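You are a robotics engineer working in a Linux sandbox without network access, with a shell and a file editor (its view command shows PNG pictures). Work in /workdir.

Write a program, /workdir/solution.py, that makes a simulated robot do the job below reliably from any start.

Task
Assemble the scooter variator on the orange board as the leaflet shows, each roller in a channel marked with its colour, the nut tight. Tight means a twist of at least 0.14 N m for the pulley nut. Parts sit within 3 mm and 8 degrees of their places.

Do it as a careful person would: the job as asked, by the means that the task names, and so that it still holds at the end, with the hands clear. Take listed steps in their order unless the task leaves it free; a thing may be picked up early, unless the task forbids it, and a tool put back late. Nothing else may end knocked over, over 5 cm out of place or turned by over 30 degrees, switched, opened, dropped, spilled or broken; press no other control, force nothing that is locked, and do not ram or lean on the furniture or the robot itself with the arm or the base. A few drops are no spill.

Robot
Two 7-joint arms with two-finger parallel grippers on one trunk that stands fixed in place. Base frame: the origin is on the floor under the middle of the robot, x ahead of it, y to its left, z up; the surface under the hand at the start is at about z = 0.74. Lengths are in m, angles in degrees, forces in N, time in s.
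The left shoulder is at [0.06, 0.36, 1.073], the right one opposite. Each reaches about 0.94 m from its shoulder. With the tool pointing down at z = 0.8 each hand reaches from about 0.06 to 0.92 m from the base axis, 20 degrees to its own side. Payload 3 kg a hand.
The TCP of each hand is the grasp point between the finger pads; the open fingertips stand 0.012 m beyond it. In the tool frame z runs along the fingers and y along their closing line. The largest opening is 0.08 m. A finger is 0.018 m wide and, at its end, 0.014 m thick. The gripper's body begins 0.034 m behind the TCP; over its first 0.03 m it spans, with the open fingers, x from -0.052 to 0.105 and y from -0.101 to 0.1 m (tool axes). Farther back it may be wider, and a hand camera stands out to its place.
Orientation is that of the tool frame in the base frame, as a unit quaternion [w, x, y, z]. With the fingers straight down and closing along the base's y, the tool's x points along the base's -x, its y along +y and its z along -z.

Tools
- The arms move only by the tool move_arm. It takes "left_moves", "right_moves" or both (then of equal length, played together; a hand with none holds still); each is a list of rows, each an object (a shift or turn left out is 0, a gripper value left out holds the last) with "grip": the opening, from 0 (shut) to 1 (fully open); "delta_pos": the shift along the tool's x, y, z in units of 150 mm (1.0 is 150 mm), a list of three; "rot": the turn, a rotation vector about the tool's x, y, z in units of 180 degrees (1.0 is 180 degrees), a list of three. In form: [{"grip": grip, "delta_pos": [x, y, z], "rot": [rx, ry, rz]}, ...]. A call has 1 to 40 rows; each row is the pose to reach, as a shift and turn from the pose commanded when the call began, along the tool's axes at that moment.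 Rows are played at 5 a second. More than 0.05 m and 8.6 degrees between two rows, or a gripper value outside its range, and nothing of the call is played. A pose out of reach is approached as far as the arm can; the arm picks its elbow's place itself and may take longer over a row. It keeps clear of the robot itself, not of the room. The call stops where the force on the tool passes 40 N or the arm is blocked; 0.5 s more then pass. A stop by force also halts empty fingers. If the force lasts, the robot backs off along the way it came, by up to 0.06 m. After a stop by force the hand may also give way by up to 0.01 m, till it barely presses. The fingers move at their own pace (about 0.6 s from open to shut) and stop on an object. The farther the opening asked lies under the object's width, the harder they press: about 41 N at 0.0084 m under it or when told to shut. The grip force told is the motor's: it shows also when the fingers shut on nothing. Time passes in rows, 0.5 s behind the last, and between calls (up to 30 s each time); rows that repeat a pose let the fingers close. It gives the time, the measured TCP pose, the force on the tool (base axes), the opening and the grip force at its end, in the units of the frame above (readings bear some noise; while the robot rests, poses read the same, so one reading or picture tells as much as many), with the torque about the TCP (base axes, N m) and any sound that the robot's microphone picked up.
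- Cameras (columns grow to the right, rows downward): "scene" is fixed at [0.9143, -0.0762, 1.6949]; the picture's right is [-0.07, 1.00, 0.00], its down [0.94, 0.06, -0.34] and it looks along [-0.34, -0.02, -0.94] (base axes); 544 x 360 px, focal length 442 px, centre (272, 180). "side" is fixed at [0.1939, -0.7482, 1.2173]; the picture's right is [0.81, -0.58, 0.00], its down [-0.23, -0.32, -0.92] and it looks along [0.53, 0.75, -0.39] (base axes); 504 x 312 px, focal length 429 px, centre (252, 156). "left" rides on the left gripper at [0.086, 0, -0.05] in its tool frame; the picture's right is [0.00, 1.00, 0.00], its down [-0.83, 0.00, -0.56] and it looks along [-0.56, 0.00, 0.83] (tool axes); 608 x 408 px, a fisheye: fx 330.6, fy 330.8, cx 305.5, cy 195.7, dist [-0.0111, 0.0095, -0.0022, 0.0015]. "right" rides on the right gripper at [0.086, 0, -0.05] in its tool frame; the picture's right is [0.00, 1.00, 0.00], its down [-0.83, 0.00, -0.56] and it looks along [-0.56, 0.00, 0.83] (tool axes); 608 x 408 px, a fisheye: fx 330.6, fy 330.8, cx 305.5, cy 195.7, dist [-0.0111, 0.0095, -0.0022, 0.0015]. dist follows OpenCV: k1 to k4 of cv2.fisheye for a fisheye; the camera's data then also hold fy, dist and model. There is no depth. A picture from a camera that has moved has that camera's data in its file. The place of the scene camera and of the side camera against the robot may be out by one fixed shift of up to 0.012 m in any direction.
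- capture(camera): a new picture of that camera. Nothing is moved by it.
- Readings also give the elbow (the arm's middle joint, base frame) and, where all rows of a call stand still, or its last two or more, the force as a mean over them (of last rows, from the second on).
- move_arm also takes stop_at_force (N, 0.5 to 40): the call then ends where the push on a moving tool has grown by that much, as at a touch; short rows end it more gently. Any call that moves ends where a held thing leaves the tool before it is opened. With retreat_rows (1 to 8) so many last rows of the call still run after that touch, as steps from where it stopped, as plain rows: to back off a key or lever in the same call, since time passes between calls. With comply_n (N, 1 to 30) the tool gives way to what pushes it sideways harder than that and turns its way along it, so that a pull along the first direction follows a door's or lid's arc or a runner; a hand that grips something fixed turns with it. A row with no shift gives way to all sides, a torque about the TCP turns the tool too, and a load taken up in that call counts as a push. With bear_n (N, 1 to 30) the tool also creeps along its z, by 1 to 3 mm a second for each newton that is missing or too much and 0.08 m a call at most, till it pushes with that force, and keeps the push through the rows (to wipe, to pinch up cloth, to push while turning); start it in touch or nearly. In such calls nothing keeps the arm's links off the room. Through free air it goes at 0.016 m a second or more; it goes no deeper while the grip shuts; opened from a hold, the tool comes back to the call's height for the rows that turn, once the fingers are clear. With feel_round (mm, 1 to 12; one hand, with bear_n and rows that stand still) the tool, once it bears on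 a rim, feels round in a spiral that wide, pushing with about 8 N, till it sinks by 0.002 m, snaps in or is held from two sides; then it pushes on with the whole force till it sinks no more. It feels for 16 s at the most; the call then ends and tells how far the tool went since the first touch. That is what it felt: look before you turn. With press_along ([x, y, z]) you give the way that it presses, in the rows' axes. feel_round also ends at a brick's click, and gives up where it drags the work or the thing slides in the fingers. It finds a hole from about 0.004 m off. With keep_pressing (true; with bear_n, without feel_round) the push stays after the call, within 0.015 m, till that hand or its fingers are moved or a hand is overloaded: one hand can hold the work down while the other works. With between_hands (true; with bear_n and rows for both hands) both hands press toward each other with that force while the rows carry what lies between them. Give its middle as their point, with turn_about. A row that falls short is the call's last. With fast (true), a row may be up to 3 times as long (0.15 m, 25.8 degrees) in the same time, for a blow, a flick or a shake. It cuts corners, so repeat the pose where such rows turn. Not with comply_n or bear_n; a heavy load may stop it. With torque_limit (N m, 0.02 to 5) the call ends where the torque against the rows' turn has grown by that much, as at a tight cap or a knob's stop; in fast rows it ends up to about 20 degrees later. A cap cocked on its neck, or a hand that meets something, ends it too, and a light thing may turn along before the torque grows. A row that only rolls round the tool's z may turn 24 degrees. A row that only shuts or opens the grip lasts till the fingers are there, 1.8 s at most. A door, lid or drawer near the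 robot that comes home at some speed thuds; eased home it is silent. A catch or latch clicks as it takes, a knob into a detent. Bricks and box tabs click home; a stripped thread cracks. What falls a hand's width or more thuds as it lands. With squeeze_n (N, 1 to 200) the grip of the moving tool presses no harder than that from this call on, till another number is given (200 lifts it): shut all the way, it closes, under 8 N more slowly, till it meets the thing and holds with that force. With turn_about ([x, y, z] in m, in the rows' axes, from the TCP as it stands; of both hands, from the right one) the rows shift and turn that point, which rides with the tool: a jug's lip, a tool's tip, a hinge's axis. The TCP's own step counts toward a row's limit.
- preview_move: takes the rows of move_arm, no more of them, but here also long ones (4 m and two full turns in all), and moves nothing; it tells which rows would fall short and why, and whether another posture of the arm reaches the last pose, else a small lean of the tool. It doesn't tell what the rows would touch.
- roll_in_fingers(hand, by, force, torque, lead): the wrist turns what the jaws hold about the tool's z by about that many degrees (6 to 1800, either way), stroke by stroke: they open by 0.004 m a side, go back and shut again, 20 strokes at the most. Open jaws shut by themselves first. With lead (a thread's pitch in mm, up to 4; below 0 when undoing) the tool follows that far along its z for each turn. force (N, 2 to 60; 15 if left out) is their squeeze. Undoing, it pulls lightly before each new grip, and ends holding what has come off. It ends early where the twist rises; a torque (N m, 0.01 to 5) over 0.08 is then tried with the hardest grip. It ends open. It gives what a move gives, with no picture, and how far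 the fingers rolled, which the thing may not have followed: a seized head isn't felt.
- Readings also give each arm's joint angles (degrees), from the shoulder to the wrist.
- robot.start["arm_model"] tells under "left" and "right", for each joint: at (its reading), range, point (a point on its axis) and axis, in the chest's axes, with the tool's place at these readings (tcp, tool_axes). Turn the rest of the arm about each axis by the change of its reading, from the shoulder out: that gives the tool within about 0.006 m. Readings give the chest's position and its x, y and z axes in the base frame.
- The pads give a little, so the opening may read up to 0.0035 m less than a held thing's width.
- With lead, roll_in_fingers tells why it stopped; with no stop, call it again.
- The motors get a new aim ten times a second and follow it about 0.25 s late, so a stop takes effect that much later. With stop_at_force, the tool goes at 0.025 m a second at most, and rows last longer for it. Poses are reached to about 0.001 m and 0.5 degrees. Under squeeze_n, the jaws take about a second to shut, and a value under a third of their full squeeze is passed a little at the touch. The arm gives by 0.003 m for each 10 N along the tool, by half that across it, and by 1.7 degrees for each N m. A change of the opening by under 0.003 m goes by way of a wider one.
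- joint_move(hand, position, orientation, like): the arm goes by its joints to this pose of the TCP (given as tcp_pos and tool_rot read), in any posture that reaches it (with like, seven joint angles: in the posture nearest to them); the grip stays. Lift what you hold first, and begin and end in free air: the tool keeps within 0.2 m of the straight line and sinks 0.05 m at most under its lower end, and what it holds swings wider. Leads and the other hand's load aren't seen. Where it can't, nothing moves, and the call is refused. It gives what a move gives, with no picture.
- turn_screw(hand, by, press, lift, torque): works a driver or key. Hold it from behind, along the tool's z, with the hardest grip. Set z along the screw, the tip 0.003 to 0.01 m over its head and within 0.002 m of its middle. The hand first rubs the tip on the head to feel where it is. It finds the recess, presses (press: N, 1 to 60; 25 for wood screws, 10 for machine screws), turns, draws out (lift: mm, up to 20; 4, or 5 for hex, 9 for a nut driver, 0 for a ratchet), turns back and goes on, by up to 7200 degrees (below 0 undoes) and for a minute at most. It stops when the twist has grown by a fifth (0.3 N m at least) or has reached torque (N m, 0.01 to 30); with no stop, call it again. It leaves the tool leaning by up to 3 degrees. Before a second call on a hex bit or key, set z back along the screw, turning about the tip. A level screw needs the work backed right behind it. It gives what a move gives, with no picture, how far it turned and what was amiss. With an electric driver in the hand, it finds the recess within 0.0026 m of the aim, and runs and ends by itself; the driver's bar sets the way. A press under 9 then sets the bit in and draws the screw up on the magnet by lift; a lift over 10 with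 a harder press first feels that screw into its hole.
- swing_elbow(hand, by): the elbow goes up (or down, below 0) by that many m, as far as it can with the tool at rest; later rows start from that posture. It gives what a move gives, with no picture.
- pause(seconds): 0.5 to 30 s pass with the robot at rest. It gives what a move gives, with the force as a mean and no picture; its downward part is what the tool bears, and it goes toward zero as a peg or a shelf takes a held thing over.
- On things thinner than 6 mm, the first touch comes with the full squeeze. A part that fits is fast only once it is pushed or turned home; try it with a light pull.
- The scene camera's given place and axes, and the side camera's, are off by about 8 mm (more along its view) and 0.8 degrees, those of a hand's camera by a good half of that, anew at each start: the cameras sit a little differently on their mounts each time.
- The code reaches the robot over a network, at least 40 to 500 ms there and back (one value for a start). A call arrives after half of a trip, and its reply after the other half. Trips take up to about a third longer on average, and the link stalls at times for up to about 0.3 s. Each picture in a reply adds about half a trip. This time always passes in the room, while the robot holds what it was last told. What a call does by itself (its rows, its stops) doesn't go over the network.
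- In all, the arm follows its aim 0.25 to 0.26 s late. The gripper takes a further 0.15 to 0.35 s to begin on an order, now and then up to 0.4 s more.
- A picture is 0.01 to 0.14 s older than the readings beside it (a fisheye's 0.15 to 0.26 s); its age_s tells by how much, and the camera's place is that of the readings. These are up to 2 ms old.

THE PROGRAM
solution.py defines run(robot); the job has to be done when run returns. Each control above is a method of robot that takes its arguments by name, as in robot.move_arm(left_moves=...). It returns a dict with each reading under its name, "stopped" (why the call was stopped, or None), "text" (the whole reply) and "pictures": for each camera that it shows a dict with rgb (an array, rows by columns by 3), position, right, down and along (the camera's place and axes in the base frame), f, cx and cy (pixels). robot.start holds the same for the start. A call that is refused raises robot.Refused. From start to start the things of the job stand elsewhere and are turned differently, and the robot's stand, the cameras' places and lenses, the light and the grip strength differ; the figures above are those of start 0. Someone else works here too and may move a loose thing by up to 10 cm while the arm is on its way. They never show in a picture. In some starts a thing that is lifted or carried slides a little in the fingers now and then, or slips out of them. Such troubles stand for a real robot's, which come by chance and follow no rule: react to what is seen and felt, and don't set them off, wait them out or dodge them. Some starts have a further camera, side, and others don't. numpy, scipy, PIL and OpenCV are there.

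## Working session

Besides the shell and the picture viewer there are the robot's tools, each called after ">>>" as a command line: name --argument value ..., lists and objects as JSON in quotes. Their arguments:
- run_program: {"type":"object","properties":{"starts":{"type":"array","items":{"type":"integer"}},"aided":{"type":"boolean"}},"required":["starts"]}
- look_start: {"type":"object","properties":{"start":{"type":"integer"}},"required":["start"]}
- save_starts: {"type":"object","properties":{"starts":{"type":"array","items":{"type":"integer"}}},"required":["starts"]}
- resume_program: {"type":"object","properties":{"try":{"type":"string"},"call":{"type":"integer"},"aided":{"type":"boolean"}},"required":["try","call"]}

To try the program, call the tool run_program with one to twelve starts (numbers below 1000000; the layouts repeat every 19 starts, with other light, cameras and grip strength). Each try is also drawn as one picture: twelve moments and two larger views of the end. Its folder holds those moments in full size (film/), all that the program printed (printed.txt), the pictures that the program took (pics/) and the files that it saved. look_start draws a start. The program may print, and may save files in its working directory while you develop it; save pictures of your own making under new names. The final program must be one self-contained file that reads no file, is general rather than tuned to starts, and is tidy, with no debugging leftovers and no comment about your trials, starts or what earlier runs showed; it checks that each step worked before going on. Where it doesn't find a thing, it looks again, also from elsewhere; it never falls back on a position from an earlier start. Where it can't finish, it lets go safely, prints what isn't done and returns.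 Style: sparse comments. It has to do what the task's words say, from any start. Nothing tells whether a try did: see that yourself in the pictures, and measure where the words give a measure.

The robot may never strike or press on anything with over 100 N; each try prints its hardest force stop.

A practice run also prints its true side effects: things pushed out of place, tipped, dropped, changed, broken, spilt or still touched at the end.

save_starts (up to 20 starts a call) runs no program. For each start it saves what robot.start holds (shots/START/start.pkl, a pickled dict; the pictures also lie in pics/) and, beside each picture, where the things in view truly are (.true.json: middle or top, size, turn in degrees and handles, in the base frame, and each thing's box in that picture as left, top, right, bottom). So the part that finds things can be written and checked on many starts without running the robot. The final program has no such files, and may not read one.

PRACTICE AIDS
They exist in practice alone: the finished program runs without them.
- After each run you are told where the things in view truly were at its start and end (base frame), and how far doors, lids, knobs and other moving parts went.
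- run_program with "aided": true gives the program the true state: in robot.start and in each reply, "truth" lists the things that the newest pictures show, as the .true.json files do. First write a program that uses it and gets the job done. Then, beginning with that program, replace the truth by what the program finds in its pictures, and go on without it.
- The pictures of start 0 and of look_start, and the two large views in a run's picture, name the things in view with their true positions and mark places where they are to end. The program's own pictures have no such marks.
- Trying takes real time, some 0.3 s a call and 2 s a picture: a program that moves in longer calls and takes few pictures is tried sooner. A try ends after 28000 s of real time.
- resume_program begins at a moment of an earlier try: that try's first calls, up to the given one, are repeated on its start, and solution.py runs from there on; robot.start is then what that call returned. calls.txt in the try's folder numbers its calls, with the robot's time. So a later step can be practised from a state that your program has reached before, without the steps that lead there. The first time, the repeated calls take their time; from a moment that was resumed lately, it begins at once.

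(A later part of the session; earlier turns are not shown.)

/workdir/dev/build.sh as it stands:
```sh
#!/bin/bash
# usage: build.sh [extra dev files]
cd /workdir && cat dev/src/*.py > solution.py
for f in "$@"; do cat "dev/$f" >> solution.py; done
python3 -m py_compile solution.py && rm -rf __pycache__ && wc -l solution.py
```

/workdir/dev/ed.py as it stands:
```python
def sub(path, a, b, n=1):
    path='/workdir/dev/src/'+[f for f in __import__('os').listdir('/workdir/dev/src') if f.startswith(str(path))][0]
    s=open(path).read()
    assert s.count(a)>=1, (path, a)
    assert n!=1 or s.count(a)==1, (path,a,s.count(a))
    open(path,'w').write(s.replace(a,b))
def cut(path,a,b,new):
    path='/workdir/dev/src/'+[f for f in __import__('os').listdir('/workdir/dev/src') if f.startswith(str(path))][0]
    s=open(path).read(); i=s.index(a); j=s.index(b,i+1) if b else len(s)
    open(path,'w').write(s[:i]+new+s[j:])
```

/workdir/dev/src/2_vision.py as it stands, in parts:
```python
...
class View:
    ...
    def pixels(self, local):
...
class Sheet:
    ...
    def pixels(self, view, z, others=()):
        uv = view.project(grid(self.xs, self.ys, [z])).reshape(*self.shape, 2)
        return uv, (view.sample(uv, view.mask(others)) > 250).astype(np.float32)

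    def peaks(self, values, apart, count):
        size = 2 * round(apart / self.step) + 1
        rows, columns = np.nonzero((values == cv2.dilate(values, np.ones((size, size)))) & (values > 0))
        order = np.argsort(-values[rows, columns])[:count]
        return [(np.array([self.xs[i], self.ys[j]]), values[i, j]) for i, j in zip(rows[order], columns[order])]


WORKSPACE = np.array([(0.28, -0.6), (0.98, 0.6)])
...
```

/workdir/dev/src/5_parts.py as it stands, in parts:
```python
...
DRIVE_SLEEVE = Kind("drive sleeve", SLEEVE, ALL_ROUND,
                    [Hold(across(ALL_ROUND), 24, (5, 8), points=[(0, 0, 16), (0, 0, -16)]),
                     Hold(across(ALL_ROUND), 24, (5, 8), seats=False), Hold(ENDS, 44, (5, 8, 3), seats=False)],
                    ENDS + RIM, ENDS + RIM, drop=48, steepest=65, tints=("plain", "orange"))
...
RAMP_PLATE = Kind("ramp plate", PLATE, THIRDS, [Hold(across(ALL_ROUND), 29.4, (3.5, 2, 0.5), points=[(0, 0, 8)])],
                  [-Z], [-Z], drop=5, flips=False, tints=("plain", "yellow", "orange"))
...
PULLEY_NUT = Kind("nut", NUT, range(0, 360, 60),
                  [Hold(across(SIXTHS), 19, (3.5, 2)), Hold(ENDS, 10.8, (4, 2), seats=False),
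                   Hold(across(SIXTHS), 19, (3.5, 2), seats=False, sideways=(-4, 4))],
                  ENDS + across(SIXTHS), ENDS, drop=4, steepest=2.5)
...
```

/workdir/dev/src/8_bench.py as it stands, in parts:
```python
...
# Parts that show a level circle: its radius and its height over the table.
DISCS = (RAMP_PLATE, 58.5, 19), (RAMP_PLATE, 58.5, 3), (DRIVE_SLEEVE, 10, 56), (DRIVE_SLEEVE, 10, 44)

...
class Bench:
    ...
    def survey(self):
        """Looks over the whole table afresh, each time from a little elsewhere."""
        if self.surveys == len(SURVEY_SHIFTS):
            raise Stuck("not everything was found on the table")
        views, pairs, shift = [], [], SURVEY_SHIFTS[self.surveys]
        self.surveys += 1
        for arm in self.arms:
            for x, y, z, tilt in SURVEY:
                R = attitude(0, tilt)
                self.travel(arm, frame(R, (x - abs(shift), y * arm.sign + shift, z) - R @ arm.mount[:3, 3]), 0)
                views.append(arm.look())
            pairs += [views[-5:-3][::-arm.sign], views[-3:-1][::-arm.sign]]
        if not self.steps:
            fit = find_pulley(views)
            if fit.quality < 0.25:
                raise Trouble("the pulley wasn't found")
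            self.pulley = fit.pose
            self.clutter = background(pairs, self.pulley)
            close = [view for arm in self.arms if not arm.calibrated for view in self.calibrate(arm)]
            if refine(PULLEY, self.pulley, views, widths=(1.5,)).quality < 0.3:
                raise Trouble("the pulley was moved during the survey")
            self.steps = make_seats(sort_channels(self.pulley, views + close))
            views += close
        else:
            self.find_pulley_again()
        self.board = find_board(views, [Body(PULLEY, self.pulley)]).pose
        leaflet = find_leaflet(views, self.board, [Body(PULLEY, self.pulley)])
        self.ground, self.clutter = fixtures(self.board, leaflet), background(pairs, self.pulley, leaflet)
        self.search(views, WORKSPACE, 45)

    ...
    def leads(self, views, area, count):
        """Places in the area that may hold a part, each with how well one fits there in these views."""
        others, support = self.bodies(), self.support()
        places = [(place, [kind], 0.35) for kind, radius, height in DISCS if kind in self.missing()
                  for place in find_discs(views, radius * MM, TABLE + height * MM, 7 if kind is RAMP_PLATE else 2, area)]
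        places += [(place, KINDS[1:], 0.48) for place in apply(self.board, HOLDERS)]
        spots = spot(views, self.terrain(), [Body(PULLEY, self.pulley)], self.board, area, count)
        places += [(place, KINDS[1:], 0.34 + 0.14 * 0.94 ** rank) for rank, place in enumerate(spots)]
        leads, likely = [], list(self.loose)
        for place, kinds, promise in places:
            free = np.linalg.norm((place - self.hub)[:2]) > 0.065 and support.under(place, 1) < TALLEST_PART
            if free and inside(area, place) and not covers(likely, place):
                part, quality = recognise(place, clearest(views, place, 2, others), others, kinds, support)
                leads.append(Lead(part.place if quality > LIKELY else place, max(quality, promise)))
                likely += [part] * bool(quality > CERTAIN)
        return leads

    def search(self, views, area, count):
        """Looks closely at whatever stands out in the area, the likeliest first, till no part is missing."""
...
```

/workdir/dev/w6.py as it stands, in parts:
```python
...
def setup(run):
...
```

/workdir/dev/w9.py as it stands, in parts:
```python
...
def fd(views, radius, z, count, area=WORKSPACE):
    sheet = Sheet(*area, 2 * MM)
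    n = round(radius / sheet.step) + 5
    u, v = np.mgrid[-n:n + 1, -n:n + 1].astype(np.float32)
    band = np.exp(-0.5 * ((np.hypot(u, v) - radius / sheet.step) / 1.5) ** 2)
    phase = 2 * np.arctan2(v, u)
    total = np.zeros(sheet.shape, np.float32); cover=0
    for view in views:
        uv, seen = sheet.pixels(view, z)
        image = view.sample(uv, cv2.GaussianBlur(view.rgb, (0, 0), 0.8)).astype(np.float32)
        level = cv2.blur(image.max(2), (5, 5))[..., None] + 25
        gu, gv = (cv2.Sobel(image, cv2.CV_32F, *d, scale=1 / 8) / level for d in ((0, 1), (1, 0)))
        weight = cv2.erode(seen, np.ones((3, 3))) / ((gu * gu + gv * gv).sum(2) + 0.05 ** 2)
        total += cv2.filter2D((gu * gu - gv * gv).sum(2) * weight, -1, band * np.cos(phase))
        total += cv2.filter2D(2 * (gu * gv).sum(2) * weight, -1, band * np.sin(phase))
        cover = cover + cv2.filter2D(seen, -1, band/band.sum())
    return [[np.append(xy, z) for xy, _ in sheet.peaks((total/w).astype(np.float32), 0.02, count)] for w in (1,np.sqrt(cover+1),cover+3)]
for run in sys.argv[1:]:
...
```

```bash
cd /workdir/dev; python3 - <<'E'
from ed import *
sub(2,'''    total = np.zeros(sheet.shape, np.float32)
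    for view in views:
        uv, seen = sheet.pixels(view, z)''','''    total, cover = np.zeros(sheet.shape, np.float32), 3
    for view in views:
        uv, seen = sheet.pixels(view, z)''')
sub(2,'''band * np.sin(phase))
    return [np.append(xy, z) for xy, _ in sheet.peaks(total, 0.02, count)]''','''band * np.sin(phase))
        cover += cv2.filter2D(seen, -1, band / band.sum())
    return [np.append(xy, z) for xy, _ in sheet.peaks(total / cover, 0.02, count)]''')
sub(8,'''DISCS = (RAMP_PLATE, 58.5, 19), (RAMP_PLATE, 58.5, 3), (DRIVE_SLEEVE, 10, 56), (DRIVE_SLEEVE, 10, 44)''',
'''DISCS = ((RAMP_PLATE, 58.5, 19), (RAMP_PLATE, 58.5, 3), (DRIVE_SLEEVE, 10, 56), (DRIVE_SLEEVE, 10, 44),
         (PULLEY_NUT, 7.5, 22.7), (PULLEY_NUT, 7.5, 10.7))''')
sub(8,'7 if kind is RAMP_PLATE else 2, area)]','4, area)]')
sub(8,'places = [(place, [kind], 0.35) for','places = [(place, [kind], 0.38) for')
sub(8,'''        leads, likely = [], list(self.loose)
        for place, kinds, promise in places:''','''        leads, likely = [], list(self.loose)
        for place, kinds, promise in places:''')
sub(8,'self.search(views, WORKSPACE, 45)','self.search(views, WORKSPACE, 40 + 10 * self.surveys)')
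E
cat > w10.py <<'E'
from w6 import *
for run in sys.argv[1:]:
    b,V,T=setup(run); t=time.time(); L=sorted(b.leads(V,WORKSPACE,50),key=lambda l:-l.promise)
    out=[]
    for i,l in enumerate(L[:20]):
        d,n=min((np.linalg.norm((l.place-c)[:2]),n) for n,cs in T.items() for c in cs)
        out.append((n.split()[-1][:3] if d<.016 else '---')+f'{l.promise*100:.0f}')
    print(run,len(L),*out,flush=True)
E
(python3 w10.py 020_start{24,36} > o1.txt 2>&1 &) ; python3 w10.py 019_start{13,18} > o2.txt 2>&1; sleep 8; cat o1.txt o2.txt; ./build.sh hook.py
```

```text
020_start24 59 rol83 was80 pla80 rol78 rol78 rol77 sle71 rol71 gui67 nut67 gui63 rol63 ---59 gui57 ---51 ---51 ---51 ---49 ---48 ---47
020_start36 55 pla84 was81 rol79 gui77 sle76 rol76 gui75 rol75 rol72 rol68 rol62 gui60 gui55 gui45 ---44 ---42 ---41 nut41 ---41 ---40
019_start13 65 gui92 sle83 gui81 rol78 pla74 was74 nut73 rol72 gui71 rol70 rol68 rol68 rol67 ---50 sle48 ---47 ---45 ---43 ---43 ---41
019_start18 56 gui81 pla81 rol80 gui79 was78 rol75 rol73 rol71 sle67 rol67 sle66 rol66 nut63 ---60 gui59 ---54 ---44 ---44 gui42 ---42
2121 solution.py
```

>>> run_program --starts '[39,40,41,42,44,46,47,49,53,54]' --aided true

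```text
start 39: the program ran to its end; ended at 1115 s after 528 calls; force stops 0; side effects: none; picture: runs/021_start39/film.png
truly, at the start (base frame, m): variator pulley middle [0.731, -0.062, 0.804], turned 47.0 degrees; yellow roller middle [0.611, 0.189, 0.763], turned -178.0 degrees; blue roller middle [0.681, 0.191, 0.763], turned -178.0 degrees; yellow roller middle [0.613, 0.131, 0.763], turned -178.0 degrees; blue roller middle [0.683, 0.134, 0.763], turned -178.0 degrees; yellow roller middle [0.615, 0.073, 0.763], turned -178.0 degrees; blue roller middle [0.685, 0.076, 0.763], turned -178.0 degrees; slide guide middle [0.51, 0.16, 0.747], turned 63.0 degrees; slide guide middle [0.66, 0.283, 0.747], turned 51.0 degrees; slide guide middle [0.649, 0.069, 0.759], turned 162.0 degrees; drive sleeve middle [0.588, -0.069, 0.774], turned -97.0 degrees; ramp plate middle [0.741, -0.227, 0.767], turned -88.0 degrees; thick washer middle [0.612, -0.246, 0.762], turned -88.0 degrees; pulley nut middle [0.543, -0.386, 0.745], turned -103.0 degrees; orange t-shirt middle [0.808, 0.348, 0.784]; orange job board middle [0.69, -0.053, 0.753], turned -88.0 degrees
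truly, at the end (base frame, m): variator pulley middle [0.731, -0.062, 0.804], turned 47.0 degrees; yellow roller middle [0.701, -0.055, 0.814], turned 167.0 degrees; blue roller middle [0.722, -0.031, 0.814], turned 108.0 degrees; yellow roller middle [0.74, -0.092, 0.813], turned 106.0 degrees; blue roller middle [0.709, -0.085, 0.813], turned 47.0 degrees; yellow roller middle [0.752, -0.04, 0.813], turned 47.0 degrees; blue roller middle [0.76, -0.069, 0.814], turned 167.0 degrees; slide guide middle [0.51, 0.16, 0.747], turned 63.0 degrees; slide guide middle [0.66, 0.283, 0.747], turned 51.0 degrees; slide guide middle [0.649, 0.069, 0.759], turned 162.0 degrees; drive sleeve middle [0.596, -0.069, 0.774], turned -93.0 degrees; ramp plate middle [0.741, -0.227, 0.767], turned -88.0 degrees; thick washer middle [0.612, -0.246, 0.762], turned -88.0 degrees; pulley nut middle [0.543, -0.386, 0.745], turned -103.0 degrees; spark plug carton middle [0.565, -0.58, 0.751], turned -90.0 degrees; folded orange t-shirt middle [0.483, 0.691, 0.769], turned -89.0 degrees
the blue roller slipped out of the fingers; trying again
the blue roller jams over its seat; trying again
the drive sleeve slipped out of the fingers; trying again
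the drive sleeve lies where there is no room to grip it; trying again
the drive sleeve lies where there is no room to grip it; trying again
the drive sleeve lies where there is no room to grip it; trying again
the drive sleeve lies where there is no room to grip it; trying again
the drive sleeve lies where there is no room to grip it; trying again
the drive sleeve lies where there is no room to grip it; trying again
not finished (DEV CAP); not fitted: {'drive sleeve': 1, 'slide guide': 3, 'ramp plate': 1, 'washer': 1, 'nut': 1}

start 40: the program ran to its end; ended at 2429 s after 1135 calls; force stops 0; side effects: none; picture: runs/021_start40/film.png
truly, at the start (base frame, m): variator pulley middle [0.648, 0.056, 0.804], turned 137.0 degrees; yellow roller middle [0.56, 0.29, 0.763], turned -180.0 degrees; blue roller middle [0.63, 0.29, 0.763], turned -180.0 degrees; yellow roller middle [0.56, 0.232, 0.763], turned -180.0 degrees; blue roller middle [0.63, 0.232, 0.763], turned -180.0 degrees; yellow roller middle [0.56, 0.174, 0.763], turned -180.0 degrees; blue roller middle [0.63, 0.174, 0.763], turned -180.0 degrees; slide guide middle [0.532, 0.134, 0.759], turned 9.0 degrees; slide guide middle [0.538, 0.353, 0.747], turned 89.0 degrees; slide guide middle [0.673, 0.174, 0.759], turned -56.0 degrees; drive sleeve middle [0.453, 0.178, 0.762], turned 116.0 degrees; ramp plate middle [0.675, -0.13, 0.767], turned -90.0 degrees; thick washer middle [0.545, -0.145, 0.762], turned -90.0 degrees; pulley nut middle [0.592, -0.127, 0.757], turned -88.0 degrees; orange job board middle [0.63, 0.045, 0.753], turned -90.0 degrees; variator leaflet middle [0.912, 0.012, 0.873], turned -91.0 degrees
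truly, at the end (base frame, m): variator pulley middle [0.648, 0.056, 0.804], turned 137.0 degrees; yellow roller middle [0.641, 0.027, 0.813], turned -103.0 degrees; blue roller middle [0.655, 0.087, 0.813], turned -103.0 degrees; yellow roller middle [0.626, 0.077, 0.813], turned 137.0 degrees; blue roller middle [1.005, 0.256, 0.752], turned -7.0 degrees; yellow roller middle [0.677, 0.065, 0.813], turned 18.0 degrees; blue roller middle [0.671, 0.035, 0.813], turned 137.0 degrees; slide guide middle [0.532, 0.134, 0.759], turned 9.0 degrees; slide guide middle [0.538, 0.353, 0.747], turned 89.0 degrees; slide guide middle [0.673, 0.174, 0.759], turned -56.0 degrees; drive sleeve middle [0.453, 0.178, 0.762], turned 116.0 degrees; ramp plate middle [0.675, -0.13, 0.767], turned -90.0 degrees; thick washer middle [0.545, -0.145, 0.762], turned -90.0 degrees; pulley nut middle [0.592, -0.127, 0.757], turned -88.0 degrees; spark plug carton middle [0.515, -0.48, 0.751], turned -90.0 degrees; green flat box left side middle [0.459, -0.589, 0.741], turned to 0.0 degrees (shut 90.0, open 0.0)
truly, parts that move: green flat box left side turns from 90 (shut) to 0 (open) degrees: 0 at the start, 0 to 0 on the way, 0 at the end; green flat box left back ear turns from 90 (shut) to 0 (open) degrees: 0 at the start, 0 to 0 on the way, 0 at the end
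the yellow roller isn't seen in its seat; trying again
the blue roller slipped out of the fingers; trying again
not finished (DEV CAP); not fitted: {'blue roller': 1, 'drive sleeve': 1, 'slide guide': 3, 'ramp plate': 1, 'washer': 1, 'nut': 1}

start 41: the program ran to its end; ended at 1231 s after 633 calls; force stops 0; side effects: none; picture: runs/021_start41/film.png
truly, at the start (base frame, m): variator pulley middle [0.534, -0.104, 0.804], turned -18.0 degrees; yellow roller middle [0.56, 0.14, 0.763], turned -180.0 degrees; blue roller middle [0.63, 0.14, 0.763], turned 180.0 degrees; yellow roller middle [0.56, 0.082, 0.763], turned 180.0 degrees; blue roller middle [0.63, 0.082, 0.763], turned 180.0 degrees; yellow roller middle [0.56, 0.024, 0.763], turned 180.0 degrees; blue roller middle [0.63, 0.024, 0.763], turned 180.0 degrees; slide guide middle [0.472, 0.054, 0.747], turned 18.0 degrees; slide guide middle [0.486, 0.138, 0.747], turned 84.0 degrees; slide guide middle [0.753, -0.189, 0.759], turned -144.0 degrees; drive sleeve middle [0.675, -0.355, 0.774], turned 142.0 degrees; ramp plate middle [0.709, -0.085, 0.758], turned 76.0 degrees; thick washer middle [0.545, -0.295, 0.762], turned -90.0 degrees; pulley nut middle [0.541, -0.455, 0.745], turned 123.0 degrees; orange job board middle [0.63, -0.105, 0.753], turned -90.0 degrees; orange t-shirt middle [0.758, 0.297, 0.784]
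truly, at the end (base frame, m): variator pulley middle [0.534, -0.104, 0.804], turned -18.0 degrees; yellow roller middle [0.512, -0.124, 0.813], turned -137.0 degrees; blue roller middle [0.54, -0.134, 0.813], turned 104.0 degrees; yellow roller middle [0.527, -0.074, 0.814], turned 102.0 degrees; blue roller middle [0.557, -0.084, 0.814], turned 42.0 degrees; yellow roller middle [0.563, -0.114, 0.814], turned 162.0 degrees; blue roller middle [0.504, -0.094, 0.813], turned -18.0 degrees; slide guide middle [0.584, -0.094, 0.831], turned 12.0 degrees; slide guide middle [0.5, -0.066, 0.831], turned 132.0 degrees; slide guide middle [0.518, -0.153, 0.831], turned -108.0 degrees; drive sleeve middle [0.534, -0.104, 0.803], turned 110.0 degrees; ramp plate middle [0.535, -0.104, 0.832], turned -18.0 degrees; thick washer middle [0.534, -0.104, 0.84], turned -48.0 degrees; pulley nut middle [0.534, -0.104, 0.847], turned 177.0 degrees; folded orange t-shirt middle [0.434, 0.641, 0.769], turned -89.0 degrees; spark plug carton middle [0.515, -0.63, 0.751], turned -90.0 degrees
the yellow roller isn't seen in its seat; trying again
the yellow roller isn't seen in its seat; trying again
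the blue roller isn't seen in its seat; trying again
the nut doesn't sit on the shaft's tip; trying again
the nut doesn't sit on the shaft's tip; trying again
the nut doesn't sit on the shaft's tip; trying again
the variator is assembled and the nut is tight

start 42: the program ran to its end; ended at 1213 s after 642 calls; force stops 0; side effects: none; picture: runs/021_start42/film.png
truly, at the start (base frame, m): variator pulley middle [0.743, 0.001, 0.804], turned 115.0 degrees; yellow roller middle [0.61, 0.29, 0.763], turned -180.0 degrees; blue roller middle [0.68, 0.29, 0.763], turned -180.0 degrees; yellow roller middle [0.61, 0.232, 0.763], turned -180.0 degrees; blue roller middle [0.68, 0.232, 0.763], turned -180.0 degrees; yellow roller middle [0.61, 0.174, 0.763], turned -180.0 degrees; blue roller middle [0.68, 0.174, 0.763], turned -180.0 degrees; slide guide middle [0.525, 0.087, 0.747], turned -130.0 degrees; slide guide middle [0.624, 0.104, 0.759], turned -149.0 degrees; slide guide middle [0.536, 0.317, 0.747], turned -89.0 degrees; drive sleeve middle [0.505, -0.18, 0.762], turned -157.0 degrees; ramp plate middle [0.732, -0.232, 0.758], turned 128.0 degrees; thick washer middle [0.595, -0.145, 0.762], turned -90.0 degrees; pulley nut middle [0.487, -0.09, 0.745], turned -107.0 degrees; brake pad carton middle [0.635, -0.48, 0.751], turned -90.0 degrees; fork seal carton middle [0.718, -0.48, 0.75], turned -90.0 degrees
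truly, at the end (base frame, m): variator pulley middle [0.743, 0.001, 0.804], turned 115.0 degrees; yellow roller middle [0.73, 0.029, 0.814], turned 115.0 degrees; blue roller middle [0.761, 0.026, 0.814], turned -125.0 degrees; yellow roller middle [0.775, -0.002, 0.814], turned -5.0 degrees; blue roller middle [0.756, -0.027, 0.814], turned 115.0 degrees; yellow roller middle [0.725, -0.024, 0.814], turned 55.0 degrees; blue roller middle [0.713, 0.003, 0.813], turned 175.0 degrees; slide guide middle [0.738, -0.05, 0.831], turned -95.0 degrees; slide guide middle [0.701, 0.03, 0.831], turned 145.0 degrees; slide guide middle [0.79, 0.023, 0.831], turned 26.0 degrees; drive sleeve middle [0.743, 0.001, 0.803], turned -152.0 degrees; ramp plate middle [0.743, 0.001, 0.832], turned -125.0 degrees; thick washer middle [0.743, 0.001, 0.84], turned 0.0 degrees; pulley nut middle [0.743, 0.001, 0.847], turned -170.0 degrees; spark plug carton middle [0.565, -0.48, 0.751], turned -90.0 degrees; green flat box left front ear middle [0.401, -0.589, 0.741], turned to -0.0 degrees (shut 90.0, open 0.0)
truly, parts that move: green flat box left front ear turns from 90 (shut) to 0 (open) degrees: -0 at the start, -0 to -0 on the way, -0 at the end
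the yellow roller isn't seen in its seat; trying again
the blue roller isn't where it was; trying again
the blue roller isn't seen in its seat; trying again
the nut doesn't sit on the shaft's tip; trying again
the variator is assembled and the nut is tight

start 44: the program ran to its end; ended at 1150 s after 546 calls; force stops 0; side effects: none; picture: runs/021_start44/film.png
truly, at the start (base frame, m): variator pulley middle [0.741, -0.086, 0.804], turned -141.0 degrees; yellow roller middle [0.617, 0.199, 0.763], turned 179.0 degrees; blue roller middle [0.687, 0.198, 0.763], turned 179.0 degrees; yellow roller middle [0.617, 0.141, 0.763], turned 179.0 degrees; blue roller middle [0.687, 0.14, 0.763], turned 179.0 degrees; yellow roller middle [0.616, 0.083, 0.763], turned 179.0 degrees; blue roller middle [0.686, 0.082, 0.763], turned 179.0 degrees; slide guide middle [0.59, -0.007, 0.759], turned 90.0 degrees; slide guide middle [0.805, 0.232, 0.759], turned 65.0 degrees; slide guide middle [0.559, 0.034, 0.759], turned -109.0 degrees; drive sleeve middle [0.614, -0.381, 0.762], turned -86.0 degrees; ramp plate middle [0.736, -0.31, 0.758], turned -70.0 degrees; thick washer middle [0.597, -0.236, 0.762], turned -91.0 degrees; pulley nut middle [0.467, -0.265, 0.745], turned 88.0 degrees; orange job board middle [0.684, -0.047, 0.753], turned -91.0 degrees; variator leaflet middle [0.959, -0.125, 0.873], turned -89.0 degrees
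truly, at the end (base frame, m): variator pulley middle [0.741, -0.086, 0.804], turned -141.0 degrees; yellow roller middle [0.77, -0.097, 0.814], turned -21.0 degrees; blue roller middle [0.711, -0.075, 0.814], turned 159.0 degrees; yellow roller middle [0.716, -0.106, 0.814], turned 38.0 degrees; blue roller middle [0.745, -0.116, 0.814], turned 99.0 degrees; yellow roller middle [0.736, -0.055, 0.814], turned 99.0 degrees; blue roller middle [0.764, -0.067, 0.813], turned 41.0 degrees; slide guide middle [0.708, -0.046, 0.831], turned 129.0 degrees; slide guide middle [0.791, -0.077, 0.831], turned 9.0 degrees; slide guide middle [0.722, -0.134, 0.831], turned -111.0 degrees; drive sleeve middle [0.741, -0.086, 0.803], turned -2.0 degrees; ramp plate middle [0.741, -0.085, 0.832], turned -21.0 degrees; thick washer middle [0.741, -0.086, 0.84], turned -7.0 degrees; pulley nut middle [0.741, -0.086, 0.847], turned 115.0 degrees; spark plug carton middle [0.565, -0.58, 0.751], turned -90.0 degrees; folded orange t-shirt middle [0.484, 0.691, 0.769], turned -89.0 degrees
the yellow roller isn't where it was; trying again
the blue roller isn't seen in its seat; trying again
the variator is assembled and the nut is tight

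start 46: the program ran to its end; ended at 1555 s after 648 calls; force stops 0; side effects: none; picture: runs/021_start46/film.png
truly, at the start (base frame, m): variator pulley middle [0.738, 0.084, 0.804], turned -79.0 degrees; yellow roller middle [0.61, 0.34, 0.763], turned 180.0 degrees; blue roller middle [0.68, 0.34, 0.763], turned 180.0 degrees; yellow roller middle [0.61, 0.282, 0.763], turned 180.0 degrees; blue roller middle [0.68, 0.282, 0.763], turned 180.0 degrees; yellow roller middle [0.61, 0.224, 0.763], turned 180.0 degrees; blue roller middle [0.68, 0.224, 0.763], turned 180.0 degrees; slide guide middle [0.784, 0.291, 0.759], turned -94.0 degrees; slide guide middle [0.831, 0.391, 0.747], turned -19.0 degrees; slide guide middle [0.548, 0.032, 0.759], turned -134.0 degrees; drive sleeve middle [0.517, -0.129, 0.762], turned 58.0 degrees; ramp plate middle [0.725, -0.08, 0.767], turned -90.0 degrees; thick washer middle [0.595, -0.095, 0.762], turned -90.0 degrees; pulley nut middle [0.573, 0.077, 0.757], turned 150.0 degrees; orange job board middle [0.68, 0.095, 0.753], turned -90.0 degrees; spark plug carton middle [0.565, -0.43, 0.751], turned -90.0 degrees
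truly, at the end (base frame, m): variator pulley middle [0.738, 0.084, 0.804], turned -79.0 degrees; yellow roller middle [0.744, 0.054, 0.814], turned -79.0 degrees; blue roller middle [0.732, 0.114, 0.814], turned 101.0 degrees; yellow roller middle [0.762, 0.105, 0.813], turned -139.0 degrees; blue roller middle [0.768, 0.073, 0.814], turned 161.0 degrees; yellow roller middle [0.708, 0.094, 0.814], turned 161.0 degrees; blue roller middle [0.715, 0.063, 0.814], turned 42.0 degrees; slide guide middle [0.755, 0.132, 0.831], turned 71.0 degrees; slide guide middle [0.771, 0.045, 0.831], turned -49.0 degrees; slide guide middle [0.687, 0.075, 0.831], turned -169.0 degrees; drive sleeve middle [0.738, 0.084, 0.803], turned -177.0 degrees; ramp plate middle [0.738, 0.084, 0.832], turned -79.0 degrees; thick washer middle [0.738, 0.084, 0.84], turned -144.0 degrees; pulley nut middle [0.738, 0.084, 0.847], turned -127.0 degrees; green flat box left front ear middle [0.401, -0.539, 0.741], turned to -0.0 degrees (shut 90.0, open 0.0); green flat box left side middle [0.508, -0.539, 0.741], turned to 0.0 degrees (shut 90.0, open 0.0)
truly, parts that move: green flat box left front ear turns from 90 (shut) to 0 (open) degrees: -0 at the start, -0 to -0 on the way, -0 at the end; green flat box left side turns from 90 (shut) to 0 (open) degrees: 0 at the start, 0 to 0 on the way, 0 at the end
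the yellow roller isn't seen in its seat; trying again
the blue roller slipped out of the fingers; trying again
the blue roller isn't seen in its seat; trying again
the variator is assembled and the nut is tight

start 47: the program ran to its end; ended at 1115 s after 587 calls; force stops 0; side effects: none; picture: runs/021_start47/film.png
truly, at the start (base frame, m): variator pulley middle [0.553, 0.027, 0.802], turned -177.0 degrees; yellow roller middle [0.61, 0.24, 0.763], turned -180.0 degrees; blue roller middle [0.68, 0.24, 0.763], turned -180.0 degrees; yellow roller middle [0.61, 0.182, 0.763], turned -180.0 degrees; blue roller middle [0.68, 0.182, 0.763], turned -180.0 degrees; yellow roller middle [0.61, 0.124, 0.763], turned -180.0 degrees; blue roller middle [0.68, 0.124, 0.763], turned -180.0 degrees; slide guide middle [0.729, 0.191, 0.759], turned -8.0 degrees; slide guide middle [0.789, 0.238, 0.759], turned 36.0 degrees; slide guide middle [0.555, 0.269, 0.759], turned 36.0 degrees; drive sleeve middle [0.513, -0.28, 0.752], turned 88.0 degrees; ramp plate middle [0.739, -0.087, 0.758], turned -148.0 degrees; thick washer middle [0.595, -0.195, 0.762], turned -90.0 degrees; pulley nut middle [0.665, -0.35, 0.745], turned -41.0 degrees; orange job board middle [0.68, -0.005, 0.753], turned -90.0 degrees; orange t-shirt middle [0.808, 0.398, 0.784]
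truly, at the end (base frame, m): variator pulley middle [0.553, 0.027, 0.802], turned -178.0 degrees; yellow roller middle [0.569, 0.0, 0.812], turned 113.0 degrees; blue roller middle [0.535, 0.053, 0.811], turned 113.0 degrees; yellow roller middle [0.566, 0.055, 0.812], turned -115.0 degrees; blue roller middle [0.583, 0.028, 0.813], turned 2.0 degrees; yellow roller middle [0.521, 0.026, 0.81], turned -177.0 degrees; blue roller middle [0.537, -0.001, 0.811], turned -107.0 degrees; slide guide middle [0.597, 0.003, 0.831], turned -27.0 degrees; slide guide middle [0.508, -0.001, 0.828], turned -148.0 degrees; slide guide middle [0.549, 0.078, 0.83], turned 92.0 degrees; drive sleeve middle [0.553, 0.027, 0.801], turned 128.0 degrees; ramp plate middle [0.551, 0.026, 0.83], turned -178.0 degrees; thick washer middle [0.551, 0.026, 0.838], turned 23.0 degrees; pulley nut middle [0.551, 0.027, 0.845], turned 138.0 degrees; spark plug carton middle [0.565, -0.53, 0.751], turned -90.0 degrees; green flat box left front ear middle [0.401, -0.639, 0.741], turned to -0.0 degrees (shut 90.0, open 0.0)
truly, parts that move: green flat box left front ear turns from 90 (shut) to 0 (open) degrees: -0 at the start, -0 to -0 on the way, -0 at the end
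the yellow roller isn't seen in its seat; trying again
the blue roller isn't seen in its seat; trying again
the nut isn't seen in its seat; trying again
the variator is assembled and the nut is tight

start 49: the program ran to its end; ended at 1174 s after 544 calls; force stops 0; side effects: none; picture: runs/021_start49/film.png
truly, at the start (base frame, m): variator pulley middle [0.731, 0.095, 0.804], turned -89.0 degrees; yellow roller middle [0.658, 0.339, 0.763], turned -179.0 degrees; blue roller middle [0.728, 0.34, 0.763], turned -179.0 degrees; yellow roller middle [0.659, 0.281, 0.763], turned -179.0 degrees; blue roller middle [0.729, 0.282, 0.763], turned -179.0 degrees; yellow roller middle [0.66, 0.223, 0.763], turned -179.0 degrees; blue roller middle [0.73, 0.224, 0.763], turned -179.0 degrees; slide guide middle [0.676, 0.184, 0.759], turned 146.0 degrees; slide guide middle [0.814, 0.198, 0.759], turned -170.0 degrees; slide guide middle [0.787, -0.083, 0.759], turned 164.0 degrees; drive sleeve middle [0.595, 0.244, 0.774], turned -18.0 degrees; ramp plate middle [0.684, -0.206, 0.757], turned 98.0 degrees; thick washer middle [0.648, -0.096, 0.762], turned -89.0 degrees; pulley nut middle [0.618, 0.127, 0.757], turned -108.0 degrees; spark plug carton middle [0.615, -0.43, 0.751], turned -90.0 degrees; brake pad carton middle [0.685, -0.43, 0.751], turned -90.0 degrees
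truly, at the end (base frame, m): variator pulley middle [0.731, 0.095, 0.804], turned -89.0 degrees; yellow roller middle [0.731, 0.064, 0.814], turned -92.0 degrees; blue roller middle [0.757, 0.079, 0.813], turned -29.0 degrees; yellow roller middle [0.703, 0.111, 0.814], turned 151.0 degrees; blue roller middle [0.731, 0.125, 0.814], turned 90.0 degrees; yellow roller middle [0.758, 0.111, 0.813], turned -149.0 degrees; blue roller middle [0.705, 0.079, 0.814], turned 30.0 degrees; slide guide middle [0.756, 0.139, 0.831], turned 61.0 degrees; slide guide middle [0.757, 0.05, 0.831], turned -59.0 degrees; slide guide middle [0.679, 0.094, 0.831], turned -179.0 degrees; drive sleeve middle [0.731, 0.094, 0.803], turned 11.0 degrees; ramp plate middle [0.731, 0.095, 0.832], turned 31.0 degrees; thick washer middle [0.731, 0.094, 0.84], turned -129.0 degrees; pulley nut middle [0.731, 0.095, 0.847], turned -14.0 degrees; green flat box left front ear middle [0.451, -0.539, 0.741], turned to -0.0 degrees (shut 90.0, open 0.0); green flat box left side middle [0.559, -0.539, 0.741], turned to 0.0 degrees (shut 90.0, open 0.0)
truly, parts that move: green flat box left front ear turns from 90 (shut) to 0 (open) degrees: -0 at the start, -0 to -0 on the way, -0 at the end; green flat box left side turns from 90 (shut) to 0 (open) degrees: 0 at the start, 0 to 0 on the way, 0 at the end
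the variator is assembled and the nut is tight

start 53: the program ran to its end; ended at 1106 s after 556 calls; force stops 0; side effects: none; picture: runs/021_start53/film.png
truly, at the start (base frame, m): variator pulley middle [0.591, -0.081, 0.802], turned 147.0 degrees; yellow roller middle [0.66, 0.19, 0.763], turned 180.0 degrees; blue roller middle [0.73, 0.19, 0.763], turned 180.0 degrees; yellow roller middle [0.66, 0.132, 0.763], turned 180.0 degrees; blue roller middle [0.73, 0.132, 0.763], turned 180.0 degrees; yellow roller middle [0.66, 0.074, 0.763], turned 180.0 degrees; blue roller middle [0.73, 0.074, 0.763], turned 180.0 degrees; slide guide middle [0.769, 0.083, 0.759], turned 173.0 degrees; slide guide middle [0.882, -0.059, 0.747], turned 94.0 degrees; slide guide middle [0.842, 0.122, 0.759], turned -16.0 degrees; drive sleeve middle [0.552, -0.305, 0.762], turned 2.0 degrees; ramp plate middle [0.77, -0.353, 0.757], turned 110.0 degrees; thick washer middle [0.645, -0.245, 0.762], turned -90.0 degrees; pulley nut middle [0.717, -0.184, 0.757], turned -152.0 degrees; orange t-shirt middle [0.858, 0.347, 0.784]; orange job board middle [0.73, -0.055, 0.753], turned -90.0 degrees
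truly, at the end (base frame, m): variator pulley middle [0.588, -0.081, 0.802], turned 148.0 degrees; yellow roller middle [0.56, -0.064, 0.808], turned 132.0 degrees; blue roller middle [0.56, -0.095, 0.807], turned -117.0 degrees; yellow roller middle [0.585, -0.112, 0.811], turned 56.0 degrees; blue roller middle [0.612, -0.097, 0.814], turned 113.0 degrees; yellow roller middle [0.613, -0.066, 0.814], turned -145.0 degrees; blue roller middle [0.587, -0.05, 0.811], turned 56.0 degrees; slide guide middle [0.611, -0.037, 0.832], turned 58.0 degrees; slide guide middle [0.882, -0.059, 0.747], turned 94.0 degrees; slide guide middle [0.533, -0.079, 0.822], turned 178.0 degrees; drive sleeve middle [0.588, -0.081, 0.801], turned 60.0 degrees; ramp plate middle [0.769, -0.353, 0.757], turned 110.0 degrees; thick washer middle [0.645, -0.245, 0.762], turned -90.0 degrees; pulley nut middle [0.717, -0.184, 0.757], turned -152.0 degrees; spark plug carton middle [0.615, -0.58, 0.751], turned -90.0 degrees; folded orange t-shirt middle [0.534, 0.691, 0.769], turned -89.0 degrees
truly, parts that move: green flat box left front ear turns from 90 (shut) to 0 (open) degrees: -0 at the start, -0 to -0 on the way, -0 at the end
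the drive sleeve isn't seen in its seat; trying again
the right arm was stopped: stopped in row 5 (right hand): the arm was blocked (forearm on something outside); the commanded pose is now the measured one; trying again
the right arm was stopped: stopped in row 4 (right hand): the arm was blocked (forearm on something outside); the commanded pose is now the measured one; trying again
the right arm was stopped: stopped in row 5 (right hand): the arm was blocked (forearm on something outside); the commanded pose is now the measured one; trying again
the right arm was stopped: stopped in row 5 (right hand): the arm was blocked (forearm on something outside); the commanded pose is now the measured one; trying again
the right arm was stopped: stopped in row 5 (right hand): the arm was blocked (forearm on something outside); the commanded pose is now the measured one; trying again
the right arm was stopped: stopped in row 5 (right hand): the arm was blocked (forearm on something outside); the commanded pose is now the measured one; trying again
the right arm was stopped: stopped in row 5 (right hand): the arm was blocked (forearm on something outside); the commanded pose is now the measured one; trying again
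the right arm was stopped: stopped in row 5 (right hand): the arm was blocked (forearm on something outside); the commanded pose is now the measured one; trying again
not finished (DEV CAP); not fitted: {'slide guide': 1, 'ramp plate': 1, 'washer': 1, 'nut': 1}

start 54: the program ran to its end; ended at 1089 s after 545 calls; force stops 0; side effects: none; picture: runs/021_start54/film.png
truly, at the start (base frame, m): variator pulley middle [0.546, 0.108, 0.799], turned -85.0 degrees; yellow roller middle [0.66, 0.29, 0.763], turned 180.0 degrees; blue roller middle [0.73, 0.29, 0.763], turned 180.0 degrees; yellow roller middle [0.66, 0.232, 0.763], turned 180.0 degrees; blue roller middle [0.73, 0.232, 0.763], turned 180.0 degrees; yellow roller middle [0.66, 0.174, 0.763], turned 180.0 degrees; blue roller middle [0.73, 0.174, 0.763], turned 180.0 degrees; slide guide middle [0.641, 0.344, 0.747], turned -173.0 degrees; slide guide middle [0.722, 0.099, 0.759], turned 137.0 degrees; slide guide middle [0.68, 0.075, 0.759], turned -160.0 degrees; drive sleeve middle [0.895, 0.11, 0.752], turned -90.0 degrees; ramp plate middle [0.749, -0.026, 0.758], turned -179.0 degrees; thick washer middle [0.645, -0.145, 0.762], turned -90.0 degrees; pulley nut middle [0.6, -0.045, 0.757], turned 168.0 degrees; spark plug carton middle [0.615, -0.48, 0.751], turned -90.0 degrees; orange job board middle [0.73, 0.045, 0.753], turned -90.0 degrees
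truly, at the end (base frame, m): variator pulley middle [0.546, 0.108, 0.799], turned -85.0 degrees; yellow roller middle [0.547, 0.078, 0.808], turned -56.0 degrees; blue roller middle [0.572, 0.094, 0.811], turned 25.0 degrees; yellow roller middle [0.517, 0.121, 0.804], turned 126.0 degrees; blue roller middle [0.519, 0.09, 0.805], turned -113.0 degrees; yellow roller middle [0.57, 0.126, 0.811], turned -139.0 degrees; blue roller middle [0.542, 0.139, 0.807], turned 64.0 degrees; slide guide middle [0.492, 0.104, 0.82], turned -175.0 degrees; slide guide middle [0.565, 0.154, 0.828], turned 65.0 degrees; slide guide middle [0.572, 0.066, 0.829], turned -56.0 degrees; drive sleeve middle [0.546, 0.108, 0.798], turned -132.0 degrees; ramp plate middle [0.543, 0.108, 0.826], turned -86.0 degrees; thick washer middle [0.542, 0.108, 0.834], turned -30.0 degrees; pulley nut middle [0.541, 0.108, 0.841], turned 49.0 degrees; green flat box left front ear middle [0.451, -0.589, 0.741], turned to -0.0 degrees (shut 90.0, open 0.0); spark plug carton middle [0.615, -0.48, 0.751], turned -90.0 degrees
truly, parts that move: green flat box left front ear turns from 90 (shut) to 0 (open) degrees: -0 at the start, -0 to -0 on the way, -0 at the end
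the yellow roller isn't seen in its seat; trying again
the drive sleeve isn't seen in its seat; trying again
the nut doesn't sit on the shaft's tip; trying again
the variator is assembled and the nut is tight
```

```bash
cd /workdir
cd runs; grep -n -E "CHOOSE|TROUBLE" 021_start39/log.txt | cut -c1-170 | head -30; awk '/CHOOSE.*sleeve/{f=1} f' 021_start39/log.txt | cut -c1-170 | head -60
```

```text
110:CHOOSE #153 t=326 cpu=132 yellow roller right at [615.9  73.2 763.3] cost 1.3 width 18.0 open 32.0 lean 0 twist 99
124:CHOOSE #184 t=379 cpu=134 yellow roller right at [613.4 130.6 764.1] cost 1.4 width 18.0 open 32.0 lean 1 twist 96
138:CHOOSE #208 t=415 cpu=135 yellow roller right at [611.3 188.7 763.8] cost 1.8 width 18.0 open 32.0 lean 10 twist -88
152:CHOOSE #236 t=452 cpu=137 blue roller right at [683.6 133.9 762.9] cost 2.1 width 18.0 open 32.0 lean 20 twist 98
170:CHOOSE #263 t=497 cpu=140 blue roller left at [681.3 191.9 763.1] cost 2.0 width 18.0 open 32.0 lean 2 twist 64
179:TROUBLE #275 t=524 cpu=141 the blue roller slipped out of the fingers [694.9 116.7 824.2]
197:CHOOSE #294 t=560 cpu=150 blue roller left at [695.1 160.3 764.5] cost 3.0 width 18.0 open 32.0 lean 2 twist 51
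227:TROUBLE #360 t=640 cpu=157 the blue roller jams over its seat None
231:CHOOSE #366 t=653 cpu=158 blue roller left at [475.3  81.8 753.2] cost 1.4 width 18.0 open 32.0 lean 0 twist -90
245:CHOOSE #393 t=690 cpu=172 blue roller left at [685.7  75.8 763. ] cost -11.6 width 18.0 open 27.8 lean 32 twist -116
254:CHOOSE #417 t=739 cpu=173 blue roller right at [475.3  79.4 752.7] cost 1.5 width 18.0 open 32.0 lean 2 twist -81
268:CHOOSE #442 t=785 cpu=176 drive sleeve right at [588.2 -69.1 773.9] cost 1.9 width 24.0 open 38.0 lean 1 twist -59
277:TROUBLE #454 t=810 cpu=177 the drive sleeve slipped out of the fingers [668.7 -65.1 900.2]
300:TROUBLE #466 t=830 cpu=262 the drive sleeve lies where there is no room to grip it [752.3 -87.6 812.8]
349:TROUBLE #478 t=880 cpu=374 the drive sleeve lies where there is no room to grip it [757.5 -32.2 810.4]
364:TROUBLE #490 t=930 cpu=448 the drive sleeve lies where there is no room to grip it [732.4 -28.5 812.8]
373:TROUBLE #502 t=979 cpu=510 the drive sleeve lies where there is no room to grip it [732.7 -28.7 813.9]
384:TROUBLE #514 t=1029 cpu=576 the drive sleeve lies where there is no room to grip it [732.6 -28.4 812.1]
395:TROUBLE #526 t=1079 cpu=631 the drive sleeve lies where there is no room to grip it [732.4 -28.1 812.2]
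CHOOSE #442 t=785 cpu=176 drive sleeve right at [588.2 -69.1 773.9] cost 1.9 width 24.0 open 38.0 lean 1 twist -59
  refit v92,93 q=0.60 n=164 d=[0.2 0.  0.4] r[ 0.2 -0.2  0. ]
  refit v93 q=0.63 n=85 d=[0. 0. 0.] r[ 0.  0. -0.]
  hover drive sleeve right at [588.4 -69.2 773.5] cost 2.0 width 24.0 open 38.0 lean 0 twist -59 <drive sleeve [-0.4  0.2  0.5] tilt 0>
  align 1 err [ 0.1  0.  -0.2]
  align 0 err [ 0.  -0.9 -0.5]
  took gap 23.2 load [ 0.   0.  23.7]
PUT #453 t=808 cpu=177 drive sleeve [ 0.  0. 51.]
  #454 move_arm stopped=stopped in row 8 (right hand): the held thing left the tool; F=[0.7, -0.1, -0.2] gap=0.0 at [0.6687, -0.0651, 0.9002]
TROUBLE #454 t=810 cpu=177 the drive sleeve slipped out of the fingers [668.7 -65.1 900.2]
LOOK_AROUND #454 t=810 cpu=177 [668.7 -65.1 900.2]
INSPECT #454 t=810 cpu=177
FIND_PULLEY_AGAIN #454 t=810 cpu=177
  refit_pulley v94 q=0.73 n=533 d=[-0.1  0.2 -0.4] r[ 0.1  0.  -0. ]
  is_seated sleeve v95,96,97 q=0.23 n=74 local=[-0.  -0.4 50.9] d=0.4 <variator pulley [0.2 0.2 1.8] tilt 0>
  recognise [681.2 -62. ] v95,96,97 False -> drive sleeve q=0.56 <yellow roller [ 8.9 -2.6  3.8] tilt 90>
  recognise [681.2 -62. ] v95,96,97 True -> drive sleeve q=0.43 <yellow roller [ 9.8 -3.9 -1.5] tilt 90>
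  recognise [681.2 -87. ] v95,96,97 False -> None q=0.00 <blue roller [ 27.8   2.  -23.3] tilt 90>
  recognise [681.2 -87. ] v95,96,97 True -> drive sleeve q=0.50 <yellow roller [26.8 17.3 -3.9] tilt 90>
  recognise [681.2 -37. ] v95,96,97 False -> drive sleeve q=0.40 <yellow roller [10.9 -3.9  1.8] tilt 90>
  recognise [681.2 -37. ] v95,96,97 True -> drive sleeve q=0.43 <yellow roller [10.5 -3.7  0.4] tilt 90>
  recognise [706.2 -62. ] v95,96,97 False -> drive sleeve q=0.49 <yellow roller [12.  -3.1  4.4] tilt 90>
  recognise [706.2 -62. ] v95,96,97 True -> drive sleeve q=0.52 <yellow roller [  2.6 -16.9   5.3] tilt 90>
  recognise [706.2 -87. ] v95,96,97 False -> None q=0.00 <blue roller [  2.8   2.  -23.3] tilt 90>
  recognise [706.2 -87. ] v95,96,97 True -> drive sleeve q=0.42 <blue roller [  9.4   2.4 -11. ] tilt 90>
  recognise [706.2 -37. ] v95,96,97 False -> drive sleeve q=0.45 <yellow roller [  1.5 -20.1   1.8] tilt 90>
  recognise [706.2 -37. ] v95,96,97 True -> drive sleeve q=0.42 <blue roller [-10.1  -7.5  -0.9] tilt 90>
  recognise [ 706.2 -112. ] v95,96,97 False -> None q=0.00 <blue roller [  2.8  27.  -23.3] tilt 90>
  recognise [ 706.2 -112. ] v95,96,97 True -> drive sleeve q=0.36 <blue roller [ 6.5  4.6 -9.5] tilt 90>
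  recognise [731.2 -62. ] v95,96,97 False -> drive sleeve q=0.45 <variator pulley [  0.2   0.6 -11.1] tilt 0>
  recognise [731.2 -62. ] v95,96,97 True -> drive sleeve q=0.58 <yellow roller [-12.3  -4.4   0.2] tilt 90>
  ADD drive sleeve [752.3 -87.6 812.8] r[59.  80.6 83. ] 
TROUBLE #466 t=830 cpu=262 the drive sleeve lies where there is no room to grip it [752.3 -87.6 812.8]
LOOK_AROUND #466 t=830 cpu=262 [752.3 -87.6 812.8]
INSPECT #466 t=830 cpu=262
FIND_PULLEY_AGAIN #466 t=830 cpu=262
  refit_pulley v98 q=0.73 n=520 d=[-0.  -0.1  0.1] r[-0.1 -0.1 -0.1]
  is_seated sleeve v99,100,101 q=0.32 n=76 local=[-0.6  0.3 50.8] d=0.7 <variator pulley [ 0.2 -0.8  1.8] tilt 0>
  recognise [756.1 -86.8] v99,100,101 False -> drive sleeve q=0.55 <yellow roller [-6.3 10.1  0.7] tilt 90>
  recognise [756.1 -86.8] v99,100,101 True -> drive sleeve q=0.46 <yellow roller [-1.7  9.8 -0.8] tilt 90>
  recognise [731.1 -86.8] v99,100,101 False -> drive sleeve q=0.50 <yellow roller [-3.9  7.9  1.7] tilt 90>
  recognise [731.1 -86.8] v99,100,101 True -> drive sleeve q=0.38 <variator pulley [  1.    1.3 -13.5] tilt 0>
  recognise [ 756.1 -111.8] v99,100,101 False -> drive sleeve q=0.54 <yellow roller [ 8.8 12.9  2.5] tilt 90>
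  recognise [ 756.1 -111.8] v99,100,101 True -> drive sleeve q=0.43 <yellow roller [-0.8 10.9 -8.7] tilt 90>
  recognise [756.1 -61.8] v99,100,101 False -> drive sleeve q=0.49 <blue roller [-9.7  3.6  0.5] tilt 90>
  recognise [756.1 -61.8] v99,100,101 True -> drive sleeve q=0.48 <yellow roller [-13.1  10.  -12.1] tilt 90>
  recognise [781.1 -86.8] v99,100,101 False -> drive sleeve q=0.43 <blue roller [-12.    4.6  -0.6] tilt 90>
  recognise [781.1 -86.8] v99,100,101 True -> drive sleeve q=0.37 <blue roller [-8.4 -6.4 -9.3] tilt 90>
  recognise [ 731.1 -111.8] v99,100,101 False -> drive sleeve q=0.55 <yellow roller [12.5 12.3  1.9] tilt 90>
  recognise [ 731.1 -111.8] v99,100,101 True -> drive sleeve q=0.46 <yellow roller [-3.8  9.  -2.5] tilt 90>
  recognise [731.1 -61.8] v99,100,101 False -> drive sleeve q=0.39 <variator pulley [  0.3   0.6 -12.4] tilt 0>
  recognise [731.1 -61.8] v99,100,101 True -> drive sleeve q=0.37 <yellow roller [ -3.5   5.4 -28.5] tilt 90>
  recognise [781.1 -61.8] v99,100,101 False -> drive sleeve q=0.49 <blue roller [-11.2   1.9   1.7] tilt 90>
  recognise [781.1 -61.8] v99,100,101 True -> drive sleeve q=0.48 <yellow roller [-12.8   9.9 -12.6] tilt 90>
  recognise [706.1 -86.8] v99,100,101 False -> None q=0.00 <blue roller [  2.9   1.8 -23.4] tilt 90>
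  recognise [706.1 -86.8] v99,100,101 True -> drive sleeve q=0.38 <blue roller [  5.4   6.1 -12. ] tilt 90>
  recognise [756.1 -36.8] v99,100,101 False -> drive sleeve q=0.52 <yellow roller [-7.2 -9.3  0.9] tilt 90>
  recognise [756.1 -36.8] v99,100,101 True -> drive sleeve q=0.47 <yellow roller [-13.   10.  -12.3] tilt 90>
  recognise [ 706.1 -111.8] v99,100,101 False -> drive sleeve q=0.45 <blue roller [ 5.5  8.5 -1.2] tilt 90>
  recognise [ 706.1 -111.8] v99,100,101 True -> drive sleeve q=0.37 <blue roller [ 5.4  6.  -8.1] tilt 90>
```

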